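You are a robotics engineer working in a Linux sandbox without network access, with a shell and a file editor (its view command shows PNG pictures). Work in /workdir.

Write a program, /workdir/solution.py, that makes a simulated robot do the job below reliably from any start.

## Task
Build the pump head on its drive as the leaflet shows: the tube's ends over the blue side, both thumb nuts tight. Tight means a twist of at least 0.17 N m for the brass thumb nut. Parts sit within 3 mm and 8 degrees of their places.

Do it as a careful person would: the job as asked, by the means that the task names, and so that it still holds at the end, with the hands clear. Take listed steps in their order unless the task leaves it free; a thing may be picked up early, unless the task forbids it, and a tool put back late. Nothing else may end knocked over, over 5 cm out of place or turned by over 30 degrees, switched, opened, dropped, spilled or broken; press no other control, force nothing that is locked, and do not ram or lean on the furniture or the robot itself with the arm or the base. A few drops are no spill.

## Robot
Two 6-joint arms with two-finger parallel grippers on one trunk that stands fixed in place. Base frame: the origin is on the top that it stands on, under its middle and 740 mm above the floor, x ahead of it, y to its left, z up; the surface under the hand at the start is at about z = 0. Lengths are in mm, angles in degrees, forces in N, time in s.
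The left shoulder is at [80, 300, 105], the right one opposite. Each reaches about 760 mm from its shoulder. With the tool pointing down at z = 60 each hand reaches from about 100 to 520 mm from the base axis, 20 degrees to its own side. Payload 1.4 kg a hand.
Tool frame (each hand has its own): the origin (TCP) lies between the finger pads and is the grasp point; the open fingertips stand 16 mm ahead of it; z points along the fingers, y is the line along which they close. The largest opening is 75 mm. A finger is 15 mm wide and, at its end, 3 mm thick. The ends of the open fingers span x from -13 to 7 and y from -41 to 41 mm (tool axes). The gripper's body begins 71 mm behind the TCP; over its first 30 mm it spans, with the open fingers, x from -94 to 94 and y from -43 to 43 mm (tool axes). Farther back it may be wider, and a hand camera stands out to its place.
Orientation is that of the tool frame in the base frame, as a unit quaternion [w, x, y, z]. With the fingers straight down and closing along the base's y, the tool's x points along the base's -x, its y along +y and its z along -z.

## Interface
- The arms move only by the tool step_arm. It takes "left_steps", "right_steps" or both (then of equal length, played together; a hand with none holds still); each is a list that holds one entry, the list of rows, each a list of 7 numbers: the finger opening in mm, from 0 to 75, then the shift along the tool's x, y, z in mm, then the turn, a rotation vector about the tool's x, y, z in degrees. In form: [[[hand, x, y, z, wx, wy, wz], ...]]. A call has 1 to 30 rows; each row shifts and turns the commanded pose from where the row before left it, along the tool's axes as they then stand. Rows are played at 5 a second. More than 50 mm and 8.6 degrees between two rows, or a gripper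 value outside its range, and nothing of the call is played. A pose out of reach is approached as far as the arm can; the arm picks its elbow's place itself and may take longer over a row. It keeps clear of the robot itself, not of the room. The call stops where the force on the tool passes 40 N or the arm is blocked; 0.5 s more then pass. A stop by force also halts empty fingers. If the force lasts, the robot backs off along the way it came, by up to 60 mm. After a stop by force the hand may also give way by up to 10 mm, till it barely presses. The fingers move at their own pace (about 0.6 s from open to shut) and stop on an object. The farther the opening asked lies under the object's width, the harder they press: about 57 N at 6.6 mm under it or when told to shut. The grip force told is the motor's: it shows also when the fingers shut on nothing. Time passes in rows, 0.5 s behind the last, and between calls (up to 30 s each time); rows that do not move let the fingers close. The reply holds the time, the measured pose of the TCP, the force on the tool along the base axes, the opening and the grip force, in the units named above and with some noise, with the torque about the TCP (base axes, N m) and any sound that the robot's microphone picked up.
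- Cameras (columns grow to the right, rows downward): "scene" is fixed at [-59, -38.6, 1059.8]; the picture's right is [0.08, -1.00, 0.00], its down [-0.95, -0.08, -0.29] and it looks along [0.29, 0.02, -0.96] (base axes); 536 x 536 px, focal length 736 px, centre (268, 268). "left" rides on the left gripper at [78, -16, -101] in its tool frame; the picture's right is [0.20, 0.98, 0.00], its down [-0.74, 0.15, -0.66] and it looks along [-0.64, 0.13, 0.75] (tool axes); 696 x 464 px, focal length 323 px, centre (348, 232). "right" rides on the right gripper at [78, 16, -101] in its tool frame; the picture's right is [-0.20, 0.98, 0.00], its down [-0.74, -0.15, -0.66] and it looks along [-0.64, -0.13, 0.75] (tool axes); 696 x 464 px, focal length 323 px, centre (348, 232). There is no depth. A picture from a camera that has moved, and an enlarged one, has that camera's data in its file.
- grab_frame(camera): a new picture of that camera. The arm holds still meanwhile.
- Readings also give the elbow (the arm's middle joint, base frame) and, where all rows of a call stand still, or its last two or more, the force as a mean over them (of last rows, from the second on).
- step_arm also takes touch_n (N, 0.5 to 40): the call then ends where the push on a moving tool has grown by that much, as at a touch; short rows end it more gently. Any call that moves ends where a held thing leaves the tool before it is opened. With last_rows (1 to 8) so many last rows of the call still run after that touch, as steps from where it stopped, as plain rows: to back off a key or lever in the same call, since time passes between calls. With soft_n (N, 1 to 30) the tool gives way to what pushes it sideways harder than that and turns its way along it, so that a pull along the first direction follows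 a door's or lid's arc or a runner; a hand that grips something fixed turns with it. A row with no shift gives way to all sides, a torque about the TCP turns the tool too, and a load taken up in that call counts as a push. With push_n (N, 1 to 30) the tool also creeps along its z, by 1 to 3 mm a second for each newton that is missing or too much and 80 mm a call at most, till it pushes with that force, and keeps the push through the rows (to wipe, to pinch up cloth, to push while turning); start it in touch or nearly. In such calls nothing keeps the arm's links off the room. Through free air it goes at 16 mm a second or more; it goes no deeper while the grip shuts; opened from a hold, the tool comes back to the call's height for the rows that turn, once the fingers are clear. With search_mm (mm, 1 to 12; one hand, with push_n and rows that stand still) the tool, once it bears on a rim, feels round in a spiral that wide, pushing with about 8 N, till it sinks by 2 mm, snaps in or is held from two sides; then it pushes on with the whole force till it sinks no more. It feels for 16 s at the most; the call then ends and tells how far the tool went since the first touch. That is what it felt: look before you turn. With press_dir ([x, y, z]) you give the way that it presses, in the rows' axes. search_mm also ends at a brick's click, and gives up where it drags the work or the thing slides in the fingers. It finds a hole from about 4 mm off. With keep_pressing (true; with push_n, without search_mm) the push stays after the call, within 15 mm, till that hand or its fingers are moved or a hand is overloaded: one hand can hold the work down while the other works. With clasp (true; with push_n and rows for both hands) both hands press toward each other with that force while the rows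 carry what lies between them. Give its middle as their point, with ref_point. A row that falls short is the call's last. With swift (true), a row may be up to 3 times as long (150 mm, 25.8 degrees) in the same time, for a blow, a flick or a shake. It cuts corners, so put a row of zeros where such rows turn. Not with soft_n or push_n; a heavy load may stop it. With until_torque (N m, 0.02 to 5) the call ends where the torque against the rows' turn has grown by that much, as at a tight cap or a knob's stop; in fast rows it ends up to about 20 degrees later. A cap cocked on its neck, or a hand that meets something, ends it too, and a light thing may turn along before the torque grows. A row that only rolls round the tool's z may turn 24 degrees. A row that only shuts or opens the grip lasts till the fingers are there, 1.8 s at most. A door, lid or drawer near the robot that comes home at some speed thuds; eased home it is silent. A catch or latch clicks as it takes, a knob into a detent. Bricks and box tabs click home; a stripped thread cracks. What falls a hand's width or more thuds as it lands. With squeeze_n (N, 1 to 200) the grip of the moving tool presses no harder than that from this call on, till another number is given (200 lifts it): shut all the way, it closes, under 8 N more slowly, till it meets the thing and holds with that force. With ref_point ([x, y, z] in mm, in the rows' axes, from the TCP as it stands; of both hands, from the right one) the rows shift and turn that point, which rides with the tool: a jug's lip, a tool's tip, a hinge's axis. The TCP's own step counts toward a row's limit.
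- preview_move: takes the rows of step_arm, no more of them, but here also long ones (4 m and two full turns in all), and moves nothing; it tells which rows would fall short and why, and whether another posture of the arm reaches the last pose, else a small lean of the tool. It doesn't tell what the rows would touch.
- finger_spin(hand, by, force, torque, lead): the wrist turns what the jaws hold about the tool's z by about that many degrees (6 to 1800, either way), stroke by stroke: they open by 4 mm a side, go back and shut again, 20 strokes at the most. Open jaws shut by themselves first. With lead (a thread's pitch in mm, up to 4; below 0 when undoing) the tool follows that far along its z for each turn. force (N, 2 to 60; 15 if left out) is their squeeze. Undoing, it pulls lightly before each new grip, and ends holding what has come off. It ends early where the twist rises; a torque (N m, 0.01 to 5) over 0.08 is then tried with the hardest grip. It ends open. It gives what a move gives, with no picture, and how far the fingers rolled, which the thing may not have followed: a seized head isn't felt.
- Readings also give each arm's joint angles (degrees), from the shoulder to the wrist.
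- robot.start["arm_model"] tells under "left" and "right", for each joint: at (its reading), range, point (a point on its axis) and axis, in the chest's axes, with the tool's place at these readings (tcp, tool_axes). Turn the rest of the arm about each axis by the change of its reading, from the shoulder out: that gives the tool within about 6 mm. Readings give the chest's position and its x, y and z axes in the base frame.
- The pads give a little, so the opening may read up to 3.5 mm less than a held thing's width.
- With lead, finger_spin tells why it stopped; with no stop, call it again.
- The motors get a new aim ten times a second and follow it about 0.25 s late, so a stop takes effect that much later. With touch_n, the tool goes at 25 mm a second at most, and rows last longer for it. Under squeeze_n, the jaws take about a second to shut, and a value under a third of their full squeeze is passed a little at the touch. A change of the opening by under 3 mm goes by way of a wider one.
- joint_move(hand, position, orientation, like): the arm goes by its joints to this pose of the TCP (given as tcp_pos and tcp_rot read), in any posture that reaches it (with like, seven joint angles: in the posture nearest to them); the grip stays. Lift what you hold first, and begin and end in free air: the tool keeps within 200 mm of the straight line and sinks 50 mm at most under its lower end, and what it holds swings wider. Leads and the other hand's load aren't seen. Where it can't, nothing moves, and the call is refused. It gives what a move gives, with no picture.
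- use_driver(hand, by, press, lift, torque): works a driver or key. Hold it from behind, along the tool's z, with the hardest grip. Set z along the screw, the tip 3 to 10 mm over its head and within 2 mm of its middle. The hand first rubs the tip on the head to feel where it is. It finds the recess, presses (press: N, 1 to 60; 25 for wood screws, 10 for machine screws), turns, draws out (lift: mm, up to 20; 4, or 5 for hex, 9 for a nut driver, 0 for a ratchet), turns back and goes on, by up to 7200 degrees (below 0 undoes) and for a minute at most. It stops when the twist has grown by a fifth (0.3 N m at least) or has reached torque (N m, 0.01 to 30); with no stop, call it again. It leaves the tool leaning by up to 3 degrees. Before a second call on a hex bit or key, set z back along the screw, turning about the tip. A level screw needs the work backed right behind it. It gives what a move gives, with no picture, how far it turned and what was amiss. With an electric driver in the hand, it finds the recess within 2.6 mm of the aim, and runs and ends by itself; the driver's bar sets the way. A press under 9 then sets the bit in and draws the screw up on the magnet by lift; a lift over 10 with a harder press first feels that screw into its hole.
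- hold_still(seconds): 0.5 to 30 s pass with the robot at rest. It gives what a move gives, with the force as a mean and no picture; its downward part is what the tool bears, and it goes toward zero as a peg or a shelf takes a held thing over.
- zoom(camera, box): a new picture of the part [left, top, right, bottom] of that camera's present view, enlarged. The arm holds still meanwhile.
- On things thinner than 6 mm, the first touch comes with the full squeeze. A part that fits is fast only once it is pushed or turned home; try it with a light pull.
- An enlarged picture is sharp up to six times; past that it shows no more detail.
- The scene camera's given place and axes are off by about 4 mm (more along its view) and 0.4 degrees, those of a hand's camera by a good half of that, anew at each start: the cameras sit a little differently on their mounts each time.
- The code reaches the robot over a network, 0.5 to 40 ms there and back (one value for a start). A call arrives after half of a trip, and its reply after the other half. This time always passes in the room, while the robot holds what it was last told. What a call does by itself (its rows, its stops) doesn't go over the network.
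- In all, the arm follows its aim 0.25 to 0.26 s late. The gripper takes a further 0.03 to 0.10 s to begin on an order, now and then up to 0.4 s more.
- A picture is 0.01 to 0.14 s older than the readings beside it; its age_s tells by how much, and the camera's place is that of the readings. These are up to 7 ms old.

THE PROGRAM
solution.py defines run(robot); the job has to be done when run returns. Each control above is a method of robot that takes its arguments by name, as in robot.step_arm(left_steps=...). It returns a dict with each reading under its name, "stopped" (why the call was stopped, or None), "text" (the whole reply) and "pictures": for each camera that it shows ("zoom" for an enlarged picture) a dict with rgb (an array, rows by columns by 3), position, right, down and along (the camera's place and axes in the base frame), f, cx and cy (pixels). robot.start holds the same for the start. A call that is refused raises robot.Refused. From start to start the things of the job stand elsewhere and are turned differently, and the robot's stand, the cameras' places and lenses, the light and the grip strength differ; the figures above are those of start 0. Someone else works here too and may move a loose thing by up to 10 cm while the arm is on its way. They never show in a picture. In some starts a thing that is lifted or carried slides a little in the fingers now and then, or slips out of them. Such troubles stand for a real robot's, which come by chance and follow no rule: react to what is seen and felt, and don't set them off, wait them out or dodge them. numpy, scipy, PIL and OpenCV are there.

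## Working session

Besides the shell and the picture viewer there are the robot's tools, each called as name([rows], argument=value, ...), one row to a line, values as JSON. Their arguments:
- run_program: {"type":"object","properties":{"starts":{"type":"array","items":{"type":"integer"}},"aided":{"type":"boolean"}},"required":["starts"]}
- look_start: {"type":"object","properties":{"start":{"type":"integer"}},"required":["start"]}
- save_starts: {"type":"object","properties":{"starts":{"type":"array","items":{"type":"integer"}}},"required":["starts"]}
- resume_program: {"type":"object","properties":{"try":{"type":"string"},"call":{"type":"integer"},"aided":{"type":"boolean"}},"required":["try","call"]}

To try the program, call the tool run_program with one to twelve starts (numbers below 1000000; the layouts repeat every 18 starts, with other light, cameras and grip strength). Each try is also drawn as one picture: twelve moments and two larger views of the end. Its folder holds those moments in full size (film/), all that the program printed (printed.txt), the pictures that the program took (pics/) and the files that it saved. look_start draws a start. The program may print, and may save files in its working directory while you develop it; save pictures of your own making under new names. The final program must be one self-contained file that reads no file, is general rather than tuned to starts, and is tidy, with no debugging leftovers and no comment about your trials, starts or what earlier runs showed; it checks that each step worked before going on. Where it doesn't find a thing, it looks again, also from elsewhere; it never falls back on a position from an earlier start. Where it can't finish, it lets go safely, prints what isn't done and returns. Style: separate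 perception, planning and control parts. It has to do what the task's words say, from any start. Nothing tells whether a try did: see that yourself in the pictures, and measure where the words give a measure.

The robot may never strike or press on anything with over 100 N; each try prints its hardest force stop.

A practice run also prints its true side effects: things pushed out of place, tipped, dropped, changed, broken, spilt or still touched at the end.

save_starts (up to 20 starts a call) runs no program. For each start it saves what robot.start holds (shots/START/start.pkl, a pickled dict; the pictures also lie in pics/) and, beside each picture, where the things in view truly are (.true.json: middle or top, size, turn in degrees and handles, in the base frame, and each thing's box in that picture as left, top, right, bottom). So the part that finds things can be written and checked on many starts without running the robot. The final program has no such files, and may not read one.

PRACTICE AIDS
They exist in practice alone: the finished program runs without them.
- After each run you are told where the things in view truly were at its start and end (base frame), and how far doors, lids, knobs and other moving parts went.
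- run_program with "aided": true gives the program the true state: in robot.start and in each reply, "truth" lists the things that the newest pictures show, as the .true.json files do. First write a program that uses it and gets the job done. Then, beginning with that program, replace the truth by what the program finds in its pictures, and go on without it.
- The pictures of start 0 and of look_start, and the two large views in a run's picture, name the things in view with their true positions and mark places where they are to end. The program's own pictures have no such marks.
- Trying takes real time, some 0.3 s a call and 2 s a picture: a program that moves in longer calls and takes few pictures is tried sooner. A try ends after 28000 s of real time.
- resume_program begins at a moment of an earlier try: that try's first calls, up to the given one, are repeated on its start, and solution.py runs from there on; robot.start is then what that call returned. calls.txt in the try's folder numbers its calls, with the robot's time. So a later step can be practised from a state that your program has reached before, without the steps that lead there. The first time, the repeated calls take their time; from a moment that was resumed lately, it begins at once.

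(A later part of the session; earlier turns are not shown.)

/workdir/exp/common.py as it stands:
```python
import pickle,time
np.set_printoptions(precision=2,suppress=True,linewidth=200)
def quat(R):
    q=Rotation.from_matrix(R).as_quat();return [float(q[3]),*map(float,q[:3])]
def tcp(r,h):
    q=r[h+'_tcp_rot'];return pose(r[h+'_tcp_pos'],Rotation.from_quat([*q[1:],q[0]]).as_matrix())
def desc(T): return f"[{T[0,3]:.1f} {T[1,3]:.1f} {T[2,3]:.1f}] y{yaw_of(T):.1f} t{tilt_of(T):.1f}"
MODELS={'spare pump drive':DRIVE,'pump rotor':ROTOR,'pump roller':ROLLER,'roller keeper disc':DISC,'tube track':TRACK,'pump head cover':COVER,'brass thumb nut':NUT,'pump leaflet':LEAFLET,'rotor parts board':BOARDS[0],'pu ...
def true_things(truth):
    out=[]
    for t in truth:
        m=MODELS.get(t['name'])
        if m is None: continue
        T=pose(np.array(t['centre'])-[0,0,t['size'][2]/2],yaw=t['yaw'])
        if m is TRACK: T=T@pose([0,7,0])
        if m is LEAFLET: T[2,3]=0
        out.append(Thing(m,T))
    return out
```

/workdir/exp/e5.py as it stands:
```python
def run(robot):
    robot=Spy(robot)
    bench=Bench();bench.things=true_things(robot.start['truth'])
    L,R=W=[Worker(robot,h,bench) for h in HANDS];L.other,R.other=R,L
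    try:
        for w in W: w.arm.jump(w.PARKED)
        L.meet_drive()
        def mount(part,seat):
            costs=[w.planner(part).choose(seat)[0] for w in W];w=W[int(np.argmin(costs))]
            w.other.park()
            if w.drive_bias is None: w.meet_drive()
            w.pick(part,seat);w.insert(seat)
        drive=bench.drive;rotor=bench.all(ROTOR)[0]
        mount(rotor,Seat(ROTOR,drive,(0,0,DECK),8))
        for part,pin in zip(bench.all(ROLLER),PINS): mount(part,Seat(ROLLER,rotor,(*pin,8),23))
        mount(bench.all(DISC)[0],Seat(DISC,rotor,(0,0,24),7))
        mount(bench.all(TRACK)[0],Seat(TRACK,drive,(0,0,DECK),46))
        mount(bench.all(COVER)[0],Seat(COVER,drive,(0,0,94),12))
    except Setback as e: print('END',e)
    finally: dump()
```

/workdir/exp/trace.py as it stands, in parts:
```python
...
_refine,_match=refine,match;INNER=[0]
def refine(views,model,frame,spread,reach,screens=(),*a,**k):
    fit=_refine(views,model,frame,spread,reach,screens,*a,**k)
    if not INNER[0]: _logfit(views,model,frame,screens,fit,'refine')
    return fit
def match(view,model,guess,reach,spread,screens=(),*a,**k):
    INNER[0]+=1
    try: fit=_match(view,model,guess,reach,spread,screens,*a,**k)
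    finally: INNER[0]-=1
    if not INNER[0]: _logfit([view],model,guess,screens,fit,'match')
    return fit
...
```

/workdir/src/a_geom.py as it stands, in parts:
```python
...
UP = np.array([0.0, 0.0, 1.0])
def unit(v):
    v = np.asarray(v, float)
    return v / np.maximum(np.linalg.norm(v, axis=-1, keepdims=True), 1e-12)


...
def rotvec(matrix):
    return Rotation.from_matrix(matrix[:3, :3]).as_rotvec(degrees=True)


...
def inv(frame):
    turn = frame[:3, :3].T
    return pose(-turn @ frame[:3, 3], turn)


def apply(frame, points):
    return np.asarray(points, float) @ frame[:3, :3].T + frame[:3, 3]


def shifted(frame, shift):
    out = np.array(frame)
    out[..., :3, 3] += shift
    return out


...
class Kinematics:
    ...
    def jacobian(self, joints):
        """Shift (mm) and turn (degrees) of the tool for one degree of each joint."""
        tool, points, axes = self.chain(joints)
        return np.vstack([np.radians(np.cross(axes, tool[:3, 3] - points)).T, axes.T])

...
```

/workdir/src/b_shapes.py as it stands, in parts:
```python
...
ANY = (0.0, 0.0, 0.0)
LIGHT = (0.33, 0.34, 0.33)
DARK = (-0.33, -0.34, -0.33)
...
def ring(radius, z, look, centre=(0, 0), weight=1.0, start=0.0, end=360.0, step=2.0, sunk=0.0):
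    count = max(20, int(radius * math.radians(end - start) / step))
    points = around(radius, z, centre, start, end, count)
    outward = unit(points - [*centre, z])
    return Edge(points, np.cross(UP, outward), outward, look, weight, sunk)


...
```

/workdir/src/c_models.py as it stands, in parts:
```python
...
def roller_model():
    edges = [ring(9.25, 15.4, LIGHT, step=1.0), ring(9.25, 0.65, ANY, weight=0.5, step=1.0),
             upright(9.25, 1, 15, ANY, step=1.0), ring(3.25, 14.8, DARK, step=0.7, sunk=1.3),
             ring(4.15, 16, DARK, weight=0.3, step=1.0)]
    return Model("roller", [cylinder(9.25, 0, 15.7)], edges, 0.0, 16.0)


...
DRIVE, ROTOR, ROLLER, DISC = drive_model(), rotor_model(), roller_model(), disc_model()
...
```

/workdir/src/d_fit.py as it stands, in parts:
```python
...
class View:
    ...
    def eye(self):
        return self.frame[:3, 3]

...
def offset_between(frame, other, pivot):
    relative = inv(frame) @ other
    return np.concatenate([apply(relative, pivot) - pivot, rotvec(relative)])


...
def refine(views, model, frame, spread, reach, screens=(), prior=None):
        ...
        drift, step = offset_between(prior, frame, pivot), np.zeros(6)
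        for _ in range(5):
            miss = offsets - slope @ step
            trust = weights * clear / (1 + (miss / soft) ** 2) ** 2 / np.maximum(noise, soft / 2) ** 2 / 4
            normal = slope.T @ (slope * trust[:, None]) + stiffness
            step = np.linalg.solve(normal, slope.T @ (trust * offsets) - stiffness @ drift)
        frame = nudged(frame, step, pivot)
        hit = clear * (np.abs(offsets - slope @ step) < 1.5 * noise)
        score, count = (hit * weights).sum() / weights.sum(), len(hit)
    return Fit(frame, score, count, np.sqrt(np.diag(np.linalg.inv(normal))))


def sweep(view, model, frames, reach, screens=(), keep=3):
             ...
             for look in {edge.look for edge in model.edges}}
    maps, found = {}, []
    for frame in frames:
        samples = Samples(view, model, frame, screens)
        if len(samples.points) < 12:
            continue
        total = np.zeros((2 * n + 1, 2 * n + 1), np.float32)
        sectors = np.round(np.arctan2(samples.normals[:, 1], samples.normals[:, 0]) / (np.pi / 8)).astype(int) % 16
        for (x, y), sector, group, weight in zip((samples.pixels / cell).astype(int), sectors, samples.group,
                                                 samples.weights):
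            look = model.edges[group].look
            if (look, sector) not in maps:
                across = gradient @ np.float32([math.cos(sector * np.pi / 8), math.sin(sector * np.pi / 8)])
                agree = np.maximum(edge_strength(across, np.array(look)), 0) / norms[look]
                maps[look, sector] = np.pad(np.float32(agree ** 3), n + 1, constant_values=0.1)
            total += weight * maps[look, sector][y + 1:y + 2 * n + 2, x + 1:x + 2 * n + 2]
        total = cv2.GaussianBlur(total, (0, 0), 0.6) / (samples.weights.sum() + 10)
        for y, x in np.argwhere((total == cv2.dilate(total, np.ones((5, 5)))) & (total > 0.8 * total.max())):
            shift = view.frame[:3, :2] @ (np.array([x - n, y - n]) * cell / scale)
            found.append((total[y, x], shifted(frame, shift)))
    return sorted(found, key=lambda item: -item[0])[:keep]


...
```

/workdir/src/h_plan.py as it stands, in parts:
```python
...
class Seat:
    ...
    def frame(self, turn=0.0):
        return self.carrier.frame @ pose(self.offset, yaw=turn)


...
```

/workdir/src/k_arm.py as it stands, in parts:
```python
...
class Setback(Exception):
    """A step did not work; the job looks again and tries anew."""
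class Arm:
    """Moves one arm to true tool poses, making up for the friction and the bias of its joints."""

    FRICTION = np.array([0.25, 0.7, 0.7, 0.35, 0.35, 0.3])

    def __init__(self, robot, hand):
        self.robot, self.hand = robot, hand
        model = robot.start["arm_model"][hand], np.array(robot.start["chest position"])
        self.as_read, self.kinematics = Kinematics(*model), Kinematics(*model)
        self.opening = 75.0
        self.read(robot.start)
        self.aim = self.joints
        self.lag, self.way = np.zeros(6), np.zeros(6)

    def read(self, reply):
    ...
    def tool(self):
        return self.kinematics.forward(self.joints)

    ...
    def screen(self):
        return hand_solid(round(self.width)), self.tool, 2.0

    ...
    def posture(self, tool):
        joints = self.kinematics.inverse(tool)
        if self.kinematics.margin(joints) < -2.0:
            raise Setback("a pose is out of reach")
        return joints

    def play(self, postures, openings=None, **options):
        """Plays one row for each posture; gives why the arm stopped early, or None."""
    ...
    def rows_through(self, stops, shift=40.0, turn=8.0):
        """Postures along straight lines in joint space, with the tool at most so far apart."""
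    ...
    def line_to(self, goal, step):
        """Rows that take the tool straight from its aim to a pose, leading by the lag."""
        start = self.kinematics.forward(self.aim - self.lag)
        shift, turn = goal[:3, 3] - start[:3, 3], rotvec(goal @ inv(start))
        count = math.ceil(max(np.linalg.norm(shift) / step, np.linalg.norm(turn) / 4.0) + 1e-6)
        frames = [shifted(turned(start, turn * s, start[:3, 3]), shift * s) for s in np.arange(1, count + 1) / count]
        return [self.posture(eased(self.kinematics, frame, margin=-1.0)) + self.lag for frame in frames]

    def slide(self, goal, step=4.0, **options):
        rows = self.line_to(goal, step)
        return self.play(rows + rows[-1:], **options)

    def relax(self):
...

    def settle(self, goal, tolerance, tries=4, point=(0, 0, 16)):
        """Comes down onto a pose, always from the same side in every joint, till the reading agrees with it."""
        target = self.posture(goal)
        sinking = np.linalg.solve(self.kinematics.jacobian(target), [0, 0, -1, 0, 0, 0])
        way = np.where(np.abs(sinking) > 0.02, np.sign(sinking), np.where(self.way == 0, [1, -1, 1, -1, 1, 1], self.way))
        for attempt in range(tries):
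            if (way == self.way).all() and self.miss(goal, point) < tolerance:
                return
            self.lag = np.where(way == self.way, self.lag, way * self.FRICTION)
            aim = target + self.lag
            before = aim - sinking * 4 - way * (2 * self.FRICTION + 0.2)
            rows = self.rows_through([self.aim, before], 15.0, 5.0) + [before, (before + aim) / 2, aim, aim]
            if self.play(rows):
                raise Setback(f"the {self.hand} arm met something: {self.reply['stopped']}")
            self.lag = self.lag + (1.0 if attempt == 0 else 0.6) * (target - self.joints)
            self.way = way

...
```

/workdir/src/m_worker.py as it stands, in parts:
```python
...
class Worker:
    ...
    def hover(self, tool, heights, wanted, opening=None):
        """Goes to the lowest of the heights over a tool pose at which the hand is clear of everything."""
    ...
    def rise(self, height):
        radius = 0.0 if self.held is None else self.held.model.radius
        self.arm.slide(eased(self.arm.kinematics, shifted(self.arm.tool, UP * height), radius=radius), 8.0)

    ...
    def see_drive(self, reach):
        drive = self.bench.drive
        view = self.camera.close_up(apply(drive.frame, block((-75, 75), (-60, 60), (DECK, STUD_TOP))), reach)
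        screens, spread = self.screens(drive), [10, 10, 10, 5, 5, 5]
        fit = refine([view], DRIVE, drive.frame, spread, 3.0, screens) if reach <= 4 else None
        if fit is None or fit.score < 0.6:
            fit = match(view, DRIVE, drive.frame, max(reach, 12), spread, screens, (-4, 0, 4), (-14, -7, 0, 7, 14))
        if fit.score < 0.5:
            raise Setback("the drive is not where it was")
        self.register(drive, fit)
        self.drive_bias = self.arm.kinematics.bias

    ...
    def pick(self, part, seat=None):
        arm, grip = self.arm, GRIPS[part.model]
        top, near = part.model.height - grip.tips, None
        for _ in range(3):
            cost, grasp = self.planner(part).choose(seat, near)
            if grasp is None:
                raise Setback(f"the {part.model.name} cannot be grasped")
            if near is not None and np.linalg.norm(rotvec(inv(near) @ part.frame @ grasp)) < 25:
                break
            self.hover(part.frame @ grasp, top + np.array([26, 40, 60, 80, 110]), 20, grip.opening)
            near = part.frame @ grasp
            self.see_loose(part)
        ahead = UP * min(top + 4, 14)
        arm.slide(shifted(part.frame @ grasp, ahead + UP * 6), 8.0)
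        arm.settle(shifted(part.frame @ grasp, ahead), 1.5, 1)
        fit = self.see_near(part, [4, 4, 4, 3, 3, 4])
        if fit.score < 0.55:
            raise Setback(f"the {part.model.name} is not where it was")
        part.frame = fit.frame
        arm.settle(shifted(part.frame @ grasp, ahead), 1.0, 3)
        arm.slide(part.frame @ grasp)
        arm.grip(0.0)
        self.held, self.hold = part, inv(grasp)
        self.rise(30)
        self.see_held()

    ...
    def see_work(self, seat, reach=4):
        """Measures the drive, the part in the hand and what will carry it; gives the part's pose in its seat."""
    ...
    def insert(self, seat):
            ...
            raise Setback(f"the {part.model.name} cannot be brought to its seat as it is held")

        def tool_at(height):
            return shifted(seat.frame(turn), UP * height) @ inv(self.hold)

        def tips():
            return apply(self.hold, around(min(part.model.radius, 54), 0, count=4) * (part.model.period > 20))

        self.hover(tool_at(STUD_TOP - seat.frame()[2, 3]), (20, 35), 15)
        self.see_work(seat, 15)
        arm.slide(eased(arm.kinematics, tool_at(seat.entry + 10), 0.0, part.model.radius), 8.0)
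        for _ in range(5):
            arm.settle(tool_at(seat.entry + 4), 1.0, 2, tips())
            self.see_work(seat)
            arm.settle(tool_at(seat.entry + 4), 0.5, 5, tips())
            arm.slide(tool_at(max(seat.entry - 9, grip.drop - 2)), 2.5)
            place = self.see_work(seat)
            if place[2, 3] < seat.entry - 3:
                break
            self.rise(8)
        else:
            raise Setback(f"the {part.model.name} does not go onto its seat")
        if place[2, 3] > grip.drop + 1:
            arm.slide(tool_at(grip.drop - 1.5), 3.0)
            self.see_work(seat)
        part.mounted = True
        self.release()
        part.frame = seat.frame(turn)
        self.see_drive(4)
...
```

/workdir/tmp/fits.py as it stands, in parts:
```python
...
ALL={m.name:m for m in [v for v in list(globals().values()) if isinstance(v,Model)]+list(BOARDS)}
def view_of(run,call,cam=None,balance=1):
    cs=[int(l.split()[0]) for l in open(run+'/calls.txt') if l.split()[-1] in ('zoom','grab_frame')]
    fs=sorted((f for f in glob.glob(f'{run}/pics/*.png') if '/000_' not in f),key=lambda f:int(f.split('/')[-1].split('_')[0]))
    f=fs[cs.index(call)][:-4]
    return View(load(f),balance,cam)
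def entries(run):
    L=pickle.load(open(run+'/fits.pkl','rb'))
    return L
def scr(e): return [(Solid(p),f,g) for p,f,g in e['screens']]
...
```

```bash
cd /workdir; python3 - <<'EOF'
def sub(p,*pairs):
    s=open(p).read()
    for a,b in zip(pairs[::2],pairs[1::2]):
        assert a in s,a
        s=s.replace(a,b)
    open(p,'w').write(s)
open('tmp/ed.py','w').write('''def sub(p,*pairs):
    p='/workdir/'+p;s=open(p).read()
    for a,b in zip(pairs[::2],pairs[1::2]):
        assert s.count(a)==1,(s.count(a),a)
        s=s.replace(a,b)
    open(p,'w').write(s)
def between(p,a,b,new):
    p='/workdir/'+p;s=open(p).read();i=s.index(a);j=s.index(b,i) if b else len(s)
    open(p,'w').write(s[:i]+new+s[j:])
''')
exec(open('tmp/ed.py').read())
sub('src/c_models.py','ring(9.25, 15.4, LIGHT, step=1.0)','ring(9.25, 15.4, ANY, step=1.0)','ring(3.25, 14.8, DARK','ring(3.25, 14.8, ANY','ring(4.15, 16, DARK','ring(4.15, 16, ANY')
sub('src/d_fit.py','''        score, count = (hit * weights).sum() / weights.sum(), len(hit)
''','''        score, count = support(slope[:, :2], weights, hit), len(hit)
''','''def refine(views''','''def support(slope, weights, hit):
    """The share of the edges that were found, halfway between its mean and its value in the worst direction."""
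    across = unit(slope)
    found, expected = (across.T @ (across * w[:, None]) + np.eye(2) * pad for w, pad in ((weights * hit, 1), (weights, 2)))
    return (np.linalg.eigvals(np.linalg.solve(expected, found)).real.min() + (hit * weights).sum() / weights.sum()) / 2


def refine(views''','''        for (x, y), sector, group, weight in zip((samples.pixels / cell).astype(int), sectors, samples.group,
                                                 samples.weights):
''','''        alike = np.cos((sectors[:, None] - sectors) * np.pi / 8) ** 8 @ samples.weights
        weights = samples.weights * np.sqrt(alike.mean() / alike)
        for (x, y), sector, group, weight in zip((samples.pixels / cell).astype(int), sectors, samples.group, weights):
''','(samples.weights.sum() + 10)','(weights.sum() + 10)')
between('src/k_arm.py','    def settle(',None,'''    def approach(self, aim, chosen):
        """Backs the chosen joints off and brings them to an aim, each always from the same side."""
        before = aim - chosen * self.way * (2 * self.FRICTION + 0.3)
        if self.play(self.rows_through([self.aim, before], 15.0, 5.0) + [before, (before + aim) / 2, aim, aim]):
            raise Setback(f"the {self.hand} arm met something: {self.reply['stopped']}")

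    def settle(self, goal, tolerance, tries, point=(0, 0, 16), radius=0.0):
        """Brings a point of the tool onto its goal, and trims each way of missing it with one joint alone."""
        target = self.posture(goal)
        if not self.way.any() or np.abs(self.joints - target).max() > 1.2:
            self.lag, self.way = (self.lag if self.way.any() else self.SIDES * self.FRICTION), self.SIDES
            self.approach(target + self.lag, np.ones(6))
        for _ in range(tries):
            slope = self.kinematics.jacobian(self.joints)
            slope[:3] += np.radians(np.cross(slope[3:].T, self.tool[:3, :3] @ point)).T
            slope = slope[np.ix_([0, 1, 2, 5], self.TRIMMING)]
            miss = [*(apply(goal, point) - apply(self.tool, point)), rotvec(goal @ inv(self.tool))[2]]
            change = np.linalg.solve(slope, miss)
            wrong = np.abs(change) * np.linalg.norm(slope * [[1], [1], [0.25], [math.radians(radius)]], axis=0) > tolerance
            if not wrong.any():
                break
            chosen, step = np.zeros(6), np.zeros(6)
            chosen[self.TRIMMING], step[self.TRIMMING] = wrong, change * wrong
            self.approach(self.aim + 0.8 * step, chosen)
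        self.lag = self.aim - self.joints

    def dip(self, depth):
        """Lowers the tool by the shoulder alone, so that the other joints stay exactly as they are."""
        step = np.eye(6)[1] * depth / -self.kinematics.jacobian(self.joints)[2, 1]
        start = np.where(step, self.joints + self.FRICTION, self.aim)
        self.lag = start - self.joints
        return self.play([start + step * share for share in (0.2, 0.4, 0.6, 0.8, 1, 1)])
''')
sub('src/k_arm.py','''0.35, 0.35, 0.3])
''','''0.35, 0.35, 0.3])
    SIDES = np.array([1, 1, 1, -1, 1, 1])
    TRIMMING = [0, 1, 3, 5]
''','self.tool, 2.0','self.tool, 1.2')
between('src/m_worker.py','        def tips():','        self.hover(tool_at','''        def line_up(tolerance, tries):
            arm.settle(tool_at(seat.entry + 4), tolerance, tries, self.hold[:3, 3], part.model.radius * (part.model.period > 20))

''')
between('src/m_worker.py','            arm.settle(tool_at(seat.entry + 4), 1.0','            if place[2, 3] < seat','''            line_up(0.8, 2)
            self.see_work(seat)
            line_up(0.35, 6)
            arm.dip(apply(inv(seat.frame()) @ arm.tool, self.hold[:3, 3])[2] - seat.entry + 7)
            place = self.see_work(seat)
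''')
sub('src/m_worker.py','fit is None or fit.score < 0.6:','fit is None or fit.score < 0.7:','arm.settle(shifted(part.frame @ grasp, ahead), 1.5, 1)','arm.settle(shifted(part.frame @ grasp, ahead), 1.5, 0)','ahead), 1.0, 3)','ahead), 0.7, 3)','if place[2, 3] < seat.entry - 3','if place[2, 3] < seat.entry - 2.5',
'''            self.rise(8)
''','''            self.rise(6)
''')
sub('src/k_arm.py','''        rows = self.line_to(goal, step)
''','''        rows = self.line_to(goal, step)
        self.way = np.zeros(6)
''')
EOF
./mk.sh exp/trace.py exp/e5.py; cat > tmp/t2.py <<'EOF'
exec(open('tmp/fits.py').read().split("if __name__")[0])
for run in ('runs/012_start6','runs/012_start15'):
  for e in entries(run):
    if e['model'] in('drive','roller') :
        m=ALL[e['model']];v=view_of(run,e['call'],e['cam'],e['balance']);t=time.time()
        f=refine([v],m,e['guess'],[10,10,10,5,5,5],3,scr(e));t1=time.time()
        g=match(v,m,e['guess'],12,[10,10,10,5,5,5],scr(e),(-4,0,4) if m is DRIVE else (0,),(-14,-7,0,7,14))
        print(e['call'],m.name,f"old {e['score']:.2f} refine {f.score:.2f}",offset_between(e['frame'],f.frame,UP*m.height*.6)[:3].round(1),f"match {g.score:.2f}",offset_between(e['frame'],g.frame,UP*m.height*.6)[:3].round(1),g.doubt[:3],round(t1-t,2),round(time.time()-t1,2))
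EOF
python3 tmp/t2.py
```

```text
4 drive old 0.94 refine 0.52 [-3.1  0.2 -2.7] match 0.91 [-0.  0. -0.] [0.08 0.06 0.28] 0.03 0.3
6 drive old 0.91 refine 0.89 [-0. -0. -0.] match 0.89 [ 0.  0. -0.] [0.06 0.05 0.23] 0.03 0.28
8 roller old 0.92 refine 0.91 [ 0.6 -1.1  2. ] match 0.92 [ 0.4 -0.8  1.4] [0.52 0.92 1.59] 0.02 0.3
19 drive old 0.89 refine 0.62 [ 0.7 -0.6 -0.3] match 0.87 [ 3.8 -0.2 -0.1] [0.34 0.07 0.2 ] 0.03 0.22
24 drive old 0.75 refine 0.43 [-0. -0.  0.] match 0.75 [ 2.6  0.1 -0.5] [0.49 0.09 0.23] 0.03 0.27
31 drive old 0.80 refine 0.80 [ 0. -0.  0.] match 0.81 [0.2 0.1 0.1] [0.19 0.07 0.15] 0.03 0.25
35 drive old 0.82 refine 0.82 [-0.  0. -0.] match 0.82 [-0.  0. -0.] [0.19 0.06 0.15] 0.03 0.25
43 drive old 0.82 refine 0.81 [ 0. -0. -0.] match 0.81 [ 0. -0. -0.] [0.18 0.08 0.14] 0.03 0.24
48 drive old 0.88 refine 0.86 [ 0.  0. -0.] match 0.85 [0.1 0.  0. ] [0.3  0.06 0.17] 0.03 0.25
51 roller old 0.89 refine 0.85 [0.  0.1 0.2] match 0.86 [ 0.  -0.1 -0.1] [0.15 0.85 1.64] 0.02 0.32
52 roller old 0.91 refine 0.91 [0. 0. 0.] match 0.91 [0. 0. 0.] [0.04 0.21 0.42] 0.03 0.08
55 roller old 0.77 refine 0.82 [-0.  -0.  -0.1] match 0.82 [-0.  -0.  -0.1] [0.04 0.23 0.35] 0.03 0.08
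60 roller old 0.63 refine 0.81 [-0.  -0.2 -0.3] match 0.82 [-0.  -0.2 -0.3] [0.09 0.39 0.51] 0.02 0.06
60 roller old 0.64 refine 0.81 [-0.  0. -0.] match 0.82 [-0.  -0.  -0.1] [0.09 0.39 0.51] 0.02 0.06
62 drive old 0.89 refine 0.88 [0. 0. 0.] match 0.88 [-0.  0. -0.] [0.09 0.09 0.22] 0.03 0.26
63 roller old 0.62 refine 0.73 [-0.  -0.2 -0.3] match 0.74 [-0.  -0.3 -0.4] [0.11 0.45 0.58] 0.02 0.07
63 roller old 0.62 refine 0.73 [-0.  0.  0.] match 0.74 [-0.  -0.  -0.1] [0.11 0.45 0.58] 0.02 0.07
67 drive old 0.92 refine 0.90 [0. 0. 0.] match 0.91 [-0.  0. -0.] [0.09 0.09 0.18] 0.03 0.25
68 roller old 0.66 refine 0.77 [-0.  -0.2 -0.3] match 0.77 [-0.  -0.2 -0.3] [0.11 0.48 0.62] 0.02 0.07
68 roller old 0.68 refine 0.77 [-0.  -0.2 -0.3] match 0.77 [-0.  -0.2 -0.3] [0.11 0.48 0.62] 0.02 0.07
70 drive old 0.92 refine 0.90 [0. 0. 0.] match 0.90 [0. 0. 0.] [0.1  0.1  0.17] 0.03 0.25
71 roller old 0.58 refine 0.77 [-0.  -0.1 -0.2] match 0.77 [-0.  -0.1 -0.1] [0.09 0.41 0.53] 0.02 0.07
71 roller old 0.58 refine 0.77 [-0.   0.1  0.1] match 0.77 [-0.   0.1  0.1] [0.09 0.41 0.53] 0.02 0.07
73 drive old 0.94 refine 0.93 [ 0. -0. -0.] match 0.93 [ 0. -0. -0.] [0.1  0.1  0.16] 0.03 0.24
74 roller old 0.49 refine 0.86 [-0.  -0.1 -0.2] match 0.88 [-0.  -0.1 -0.2] [0.1  0.39 0.52] 0.02 0.06
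74 roller old 0.33 refine 0.86 [-0.3 -2.8 10.1] match 0.88 [-0.3 -2.8 10.1] [0.1  0.39 0.52] 0.02 0.06
4 drive old 0.95 refine 0.10 [-14.1  13.    3.1] match 0.44 [-2.7  0.2  0.3] [0.81 0.11 0.3 ] 0.03 0.27
6 drive old 0.96 refine 0.95 [ 0. -0. -0.] match 0.95 [-0. -0. -0.] [0.24 0.07 0.19] 0.03 0.2
20 drive old 0.85 refine 0.34 [4.5 0.9 1.5] match 0.83 [-0. -0. -0.] [0.07 0.11 0.18] 0.03 0.23
25 drive old 0.93 refine 0.91 [ 0.  0. -0.] match 0.91 [0. 0. 0.] [0.1  0.16 0.14] 0.03 0.21
30 drive old 0.93 refine 0.90 [-0. -0. -0.] match 0.90 [-0. -0. -0.] [0.12 0.2  0.14] 0.03 0.21
33 drive old 0.92 refine 0.88 [-0.  0. -0.] match 0.88 [-0.  0. -0.] [0.11 0.19 0.14] 0.03 0.21
38 drive old 0.92 refine 0.89 [-0.  0.  0.] match 0.89 [0.1 0.2 0. ] [0.08 0.11 0.15] 0.03 0.26
41 roller old 0.98 refine 0.19 [ -3.6 -16.5  -2.9] match 0.35 [ -4.7  -1.5 -19. ] [2.27 0.59 4.15] 0.02 0.26
42 roller old 0.98 refine 0.97 [-0.  0. -0.] match 0.97 [ 0. -0.  0.] [0.2  0.05 0.4 ] 0.03 0.07
41 roller old 0.93 refine 0.91 [-0.1  0.1  0.1] match 0.92 [-0.1  0.1  0.1] [1.53 1.33 2.37] 0.01 0.39
45 roller old 0.93 refine 0.98 [-0.  0. -0.] match 0.98 [-0.  0. -0.] [0.21 0.03 0.32] 0.03 0.08
51 roller old 0.80 refine 0.92 [-0.2 -0.  -0.4] match 0.92 [-0.2 -0.  -0.4] [0.4  0.11 0.53] 0.02 0.05
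53 drive old 0.81 refine 0.79 [ 0.  0. -0.] match 0.79 [ 0.  0. -0.] [0.08 0.09 0.19] 0.03 0.28
54 roller old 0.49 refine 0.63 [-0.7  0.1 -0.9] match 0.66 [-0.9  0.1 -1.1] [0.66 0.15 0.8 ] 0.02 0.07
54 roller old 0.50 refine 0.63 [-0.3  0.2 -0.4] match 0.66 [-0.5  0.1 -0.6] [0.66 0.15 0.8 ] 0.02 0.07
58 drive old 0.91 refine 0.87 [-0.  0.  0.] match 0.87 [-0. -0. -0.] [0.08 0.07 0.15] 0.04 0.26
59 roller old 0.59 refine 0.66 [-0.8  0.1 -1.1] match 0.66 [-0.9  0.1 -1.2] [0.62 0.15 0.74] 0.02 0.07
59 roller old 0.63 refine 0.66 [-1.2  0.1 -1.7] match 0.66 [-1.3  0.1 -1.8] [0.62 0.15 0.74] 0.02 0.07
64 drive old 0.93 refine 0.90 [ 0.  0. -0.] match 0.90 [ 0. -0.  0.] [0.08 0.1  0.16] 0.03 0.26
65 roller old 0.45 refine 0.66 [-0.8  0.1 -1. ] match 0.67 [-0.9  0.1 -1.1] [0.47 0.12 0.58] 0.02 0.07
65 roller old 0.47 refine 0.66 [-0.5  0.1 -0.6] match 0.67 [-0.6  0.1 -0.7] [0.47 0.12 0.58] 0.02 0.07
```

```bash
cd /workdir; ls; wc -l src/*.py exp/*.py; cat mk.sh
```

```text
exp
mk.sh
pics
runs
shots
solution.py
src
start0
tmp
  136 src/a_geom.py
  156 src/b_shapes.py
  138 src/c_models.py
  199 src/d_fit.py
   66 src/f_camera.py
  109 src/g_space.py
   97 src/h_plan.py
  155 src/k_arm.py
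  229 src/m_worker.py
   18 exp/common.py
   45 exp/e1.py
   16 exp/e2.py
   55 exp/e3.py
   28 exp/e4.py
   20 exp/e5.py
   21 exp/e6.py
   61 exp/trace.py
 1549 total
#!/bin/bash
# usage: mk.sh [experiment files]  -> solution.py
cd /workdir
if [ $# -eq 0 ]; then cat src/*.py > solution.py; else cat src/*.py exp/common.py "$@" > solution.py; fi
python3 -c "import ast;ast.parse(open('solution.py').read())"
```

```bash
cd /workdir; cat src/a_geom.py src/b_shapes.py
```

```text
import functools
import math

import cv2
import numpy as np
from scipy.spatial import ConvexHull
from scipy.spatial.transform import Rotation

HANDS = ("left", "right")
UP = np.array([0.0, 0.0, 1.0])


def unit(v):
    v = np.asarray(v, float)
    return v / np.maximum(np.linalg.norm(v, axis=-1, keepdims=True), 1e-12)


def wrap(angle, period=360.0):
    return (angle + period / 2) % period - period / 2


def rot(vector_deg):
    return cv2.Rodrigues(np.radians(np.asarray(vector_deg, float)))[0]


def rotvec(matrix):
    return Rotation.from_matrix(matrix[:3, :3]).as_rotvec(degrees=True)


def pose(position=(0, 0, 0), rotation=None, yaw=0.0):
    out = np.eye(4)
    out[:3, :3] = rot([0, 0, yaw]) if rotation is None else rotation
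    out[:3, 3] = position
    return out


def inv(frame):
    turn = frame[:3, :3].T
    return pose(-turn @ frame[:3, 3], turn)


def apply(frame, points):
    return np.asarray(points, float) @ frame[:3, :3].T + frame[:3, 3]


def shifted(frame, shift):
    out = np.array(frame)
    out[..., :3, 3] += shift
    return out


def turned(frame, vector_deg, pivot):
    turn = rot(vector_deg)
    return pose(pivot - turn @ pivot, turn) @ frame


def yaw_of(frame):
    return math.degrees(math.atan2(frame[1, 0] - frame[0, 1], frame[0, 0] + frame[1, 1]))


def tilt_of(frame):
    return math.degrees(math.acos(np.clip(frame[2, 2], -1, 1)))


def tool_down(heading, lean=0.0):
    """Fingers down, the hand camera looking along the heading; a lean swings the fingertips that way."""
    return rot([0, 0, heading]) @ rot([0, 180 - lean, 0])


class Kinematics:
    """Closed-form kinematics of one arm; the bias is how far its joints truly stand from their readings."""

    def __init__(self, model, chest):
        keep = [0, 1, 3, 4, 5, 6]
        self.at = np.array(model["at"])[keep]
        self.limits = np.array(model["range"])[keep]
        self.points = np.array(model["point"])[keep] + chest
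        self.axes = unit(np.array(model["axis"])[keep])
        u, _, vt = np.linalg.svd(np.array(model["tool_axes"]).T)
        self.tool = pose(np.array(model["tcp"]) + chest, u @ vt)
        self.side = -np.sign(self.axes[0, 2])
        self.bias = np.zeros(6)
        square = np.array([0, 0, 90, 90, 90, 0.0])
        tool, points, _ = self.chain(square)
        self.base = points[0, :2]
        self.shoulder = points[1] - [*self.base, 0]
        self.upper = points[2, 2] - points[1, 2]
        fore = points[3] - points[2]
        self.fore = math.hypot(fore[0], fore[2])
        self.crank = math.atan2(fore[0], fore[2])
        self.link = points[3, 2] - points[4, 2]
        self.wrist = apply(inv(tool), [points[5, 0], points[5, 1], points[4, 2]])

    def chain(self, joints):
        """Tool pose, and a point and direction for each joint's axis."""
        frame, points, axes = np.eye(4), [], []
        for point, axis, turn in zip(self.points, self.axes, joints + self.bias - self.at):
            points.append(apply(frame, point))
            axes.append(frame[:3, :3] @ axis)
            matrix = rot(axis * turn)
            frame = frame @ pose(point - matrix @ point, matrix)
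        return frame @ self.tool, np.array(points), np.array(axes)

    def forward(self, joints):
        return self.chain(joints)[0]

    def jacobian(self, joints):
        """Shift (mm) and turn (degrees) of the tool for one degree of each joint."""
        tool, points, axes = self.chain(joints)
        return np.vstack([np.radians(np.cross(axes, tool[:3, 3] - points)).T, axes.T])

    def inverse(self, frames):
        """Joint angles for one pose or a stack of poses; not-a-number where it is too far."""
        x, z = frames[..., :3, 0], frames[..., :3, 2]
        wrist = frames[..., :3, :3] @ self.wrist + frames[..., :3, 3] - [*self.base, 0]
        azimuth = np.arctan2(wrist[..., 1], wrist[..., 0])
        c, s = np.cos(azimuth), np.sin(azimuth)
        out, across = np.stack([c, s, 0 * c], -1), np.stack([-s, c, 0 * c], -1)
        pitch = np.arctan2((z * out).sum(-1), z[..., 2]) % (2 * np.pi)
        swing = np.arcsin(np.clip((z * across).sum(-1), -1, 1))
        r = np.hypot(wrist[..., 0], wrist[..., 1]) - self.shoulder[0] - self.link * np.sin(pitch)
        h = wrist[..., 2] - self.shoulder[2] - self.link * np.cos(pitch)
        with np.errstate(invalid="ignore"):
            bend = np.arccos((r * r + h * h - self.upper ** 2 - self.fore ** 2) / (2 * self.upper * self.fore))
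        lift = np.arctan2(r, h) - np.arctan2(self.fore * np.sin(bend), self.upper + self.fore * np.cos(bend))
        elbow = bend - self.crank + np.pi / 2
        normal = out * np.cos(pitch)[..., None] - UP * np.sin(pitch)[..., None]
        roll = np.arctan2((np.cross(normal, x) * z).sum(-1), (normal * x).sum(-1))
        return np.degrees(np.stack([-self.side * azimuth, lift, elbow, pitch - lift - elbow,
                                    np.pi / 2 + self.side * swing, -self.side * roll], -1)) - self.bias

    def margin(self, joints):
        """Degrees to the nearest joint limit or to a stretched elbow; negative where out of reach."""
        low = np.maximum(self.limits[:, 0], [-150, -90, 24, -90, 0, -180])
        room = np.minimum(joints - low, self.limits[:, 1] - joints).min(-1)
        return np.nan_to_num(room, nan=-90.0)


# ---------------------------------------------------------------- shapes

def around(radius, z, centre=(0, 0), start=0.0, end=360.0, count=16):
    angles = np.radians(np.linspace(start, end, count, endpoint=end - start < 360))
    return np.stack([centre[0] + radius * np.cos(angles), centre[1] + radius * np.sin(angles),
                     np.full(count, float(z))], -1)


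def cylinder(radius, low, high, centre=(0, 0), count=16):
    return np.vstack([around(radius, z, centre, count=count) for z in (low, high)])


def block(xs, ys, zs):
    return np.array([[x, y, z] for x in xs for y in ys for z in zs], float)


class Solid:
    """A union of convex pieces, each given by its corners."""

    def __init__(self, pieces):
        self.pieces = [np.asarray(piece, float) for piece in pieces]
        planes = [np.unique(ConvexHull(piece).equations.round(5), axis=0) for piece in self.pieces]
        self.starts = np.cumsum([0] + [len(p) for p in planes[:-1]])
        self.planes = np.vstack(planes)
        corners = np.vstack(self.pieces)
        self.low, self.high = corners.min(0), corners.max(0)

    def distance(self, points, reach=40.0):
        """Signed distance of points, never too large, and cut off at the reach."""
        out = np.full(points.shape[:-1], reach)
        near = ((points > self.low - reach) & (points < self.high + reach)).all(-1)
        if near.any():
            heights = points[near] @ self.planes[:, :3].T + self.planes[:, 3]
            out[near] = np.minimum(np.maximum.reduceat(heights, self.starts, 1).min(1), reach)
        return out

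    def gaps(self, points, reach):
        """For each piece, the distance of the nearest point, cut off at the reach."""
        near = points[((points > self.low - reach) & (points < self.high + reach)).all(-1)]
        heights = near @ self.planes[:, :3].T + self.planes[:, 3]
        return np.maximum.reduceat(heights, self.starts, 1).min(0, initial=reach)

    def hides(self, points, eye, grown):
        """Which points the solid, grown by so many millimetres, hides from the eye."""
        height = points @ self.planes[:, :3].T + self.planes[:, 3] - grown
        rate = (eye - points) @ self.planes[:, :3].T
        cross = -height / np.where(np.abs(rate) < 1e-9, 1e-9, rate)
        enter = np.maximum.reduceat(np.where(rate <= -1e-9, cross, 0.0), self.starts, 1)
        leave = np.minimum.reduceat(np.where(rate > -1e-9, cross, 1.0), self.starts, 1)
        return (np.maximum(enter, 0) < np.minimum(leave, 1)).any(1)

    def cloud(self, step):
        """Points on the surface, about a step apart."""
        points = []
        for piece in self.pieces:
            for triangle in piece[ConvexHull(piece).simplices]:
                n = int(np.linalg.norm(triangle - np.roll(triangle, 1, 0), axis=1).max() / step * 1.5) + 1
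                i, j = np.triu_indices(n + 1)
                points.append(np.stack([i, j - i, n - j], 1) @ triangle / n)
        points = np.vstack(self.pieces + points)
        return points[np.unique(np.floor(points / step), axis=0, return_index=True)[1]]


# What an edge looks like: the colour mix that is higher on its inner side. ANY takes every step in colour.
ANY = (0.0, 0.0, 0.0)
LIGHT = (0.33, 0.34, 0.33)
DARK = (-0.33, -0.34, -0.33)
RED = (0.7, -0.35, -0.35)
GREEN = (-0.7, 0.8, -0.1)
BLUE = (-0.8, 0.0, 0.5)
WARM = (1.0, 0.0, -1.0)


class Edge:
    """A fixed edge: points along it, and at each the way toward its outer side."""

    def __init__(self, points, tangents, outward, look, weight, sunk=0.0):
        self.points, self.tangents, self.outward = np.broadcast_arrays(points, unit(tangents), outward)
        self.look, self.weight, self.sunk = look, weight, sunk

    def seen_from(self, eye):
        return self.points, self.tangents, self.outward


class Outline(Edge):
    """Where the view grazes a round rod; for a rounded corner, only on the quarter that faces the given way."""

    def __init__(self, start, end, radius, look, weight=1.0, facing=None, step=2.0):
        axis = line(start, end, UP, look, weight, step)
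        super().__init__(axis.points, axis.tangents, axis.outward, look, weight)
        self.radius, self.facing = radius, facing

    def seen_from(self, eye):
        axis = self.tangents[0]
        toward = eye - self.points[0]
        toward = toward - axis * (toward @ axis)
        sine = min(self.radius / max(np.linalg.norm(toward), 1e-6), 1.0)
        normals = [unit(toward) * sine + side * math.sqrt(1 - sine * sine) * np.cross(axis, unit(toward))
                   for side in (1, -1)]
        normals = [n for n in normals if sine < 0.9 and (self.facing is None or n @ unit(self.facing) > 0.7)]
        outward = np.repeat(np.reshape(normals, (-1, 3)), len(self.points), 0)
        points = np.tile(self.points, (len(normals), 1)) + self.radius * outward
        return points, np.broadcast_to(axis, points.shape), outward


def line(start, end, outward, look, weight=1.0, step=2.0):
    start, end = np.array(start, float), np.array(end, float)
    count = max(3, int(np.linalg.norm(end - start) / step))
    share = (np.arange(count)[:, None] + 0.5) / count
    return Edge(start + share * (end - start), end - start, np.array(outward, float), look, weight)


def ring(radius, z, look, centre=(0, 0), weight=1.0, start=0.0, end=360.0, step=2.0, sunk=0.0):
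    count = max(20, int(radius * math.radians(end - start) / step))
    points = around(radius, z, centre, start, end, count)
    outward = unit(points - [*centre, z])
    return Edge(points, np.cross(UP, outward), outward, look, weight, sunk)


def polygon(corners, look, weight=1.0, step=2.0, trim=0.5):
    """The sides of a level polygon whose corners run counterclockwise."""
    corners = np.array(corners, float)
    return [line(a + trim * unit(b - a), b - trim * unit(b - a), np.cross(unit(b - a), UP), look, weight, step)
            for a, b in zip(corners, np.roll(corners, -1, 0))]


def knurl(root, tip, z, look, weight=1.0, teeth=20, foot=6.5, crest=2.3):
    """The toothed outline of a knurled rim; foot and crest are a tooth's half widths in degrees."""
    corners = np.array([around(r, z, start=360 * i / teeth + a, end=360 * i / teeth + a, count=1)[0] for i in range(teeth)
                        for r, a in ((root, -foot), (tip, -crest), (tip, crest), (root, foot))])
    sides = np.roll(corners, -1, 0) - corners
    return Edge(corners + sides / 2, sides, np.cross(unit(sides), UP), look, weight)


def rectangle(x0, x1, y0, y1, z):
    return [[x0, y0, z], [x1, y0, z], [x1, y1, z], [x0, y1, z]]


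def upright(radius, low, high, look, centre=(0, 0), weight=1.0, step=2.0):
    return Outline([*centre, low], [*centre, high], radius, look, weight, step=step)


class Model:
    """A thing's shape in its own frame (origin under its middle), with the edges that a camera can follow."""

    def __init__(self, name, pieces, edges, period=360.0, height=None):
        self.name, self.solid, self.edges, self.period = name, Solid(pieces), edges, period
        self.height = height or self.solid.high[2]
        self.corners = np.vstack(pieces)
        self.radius = np.linalg.norm(self.corners[:, :2], axis=1).max()

    def cloud(self):
        return self.solid.cloud(max(6.0, self.radius / 6))
```

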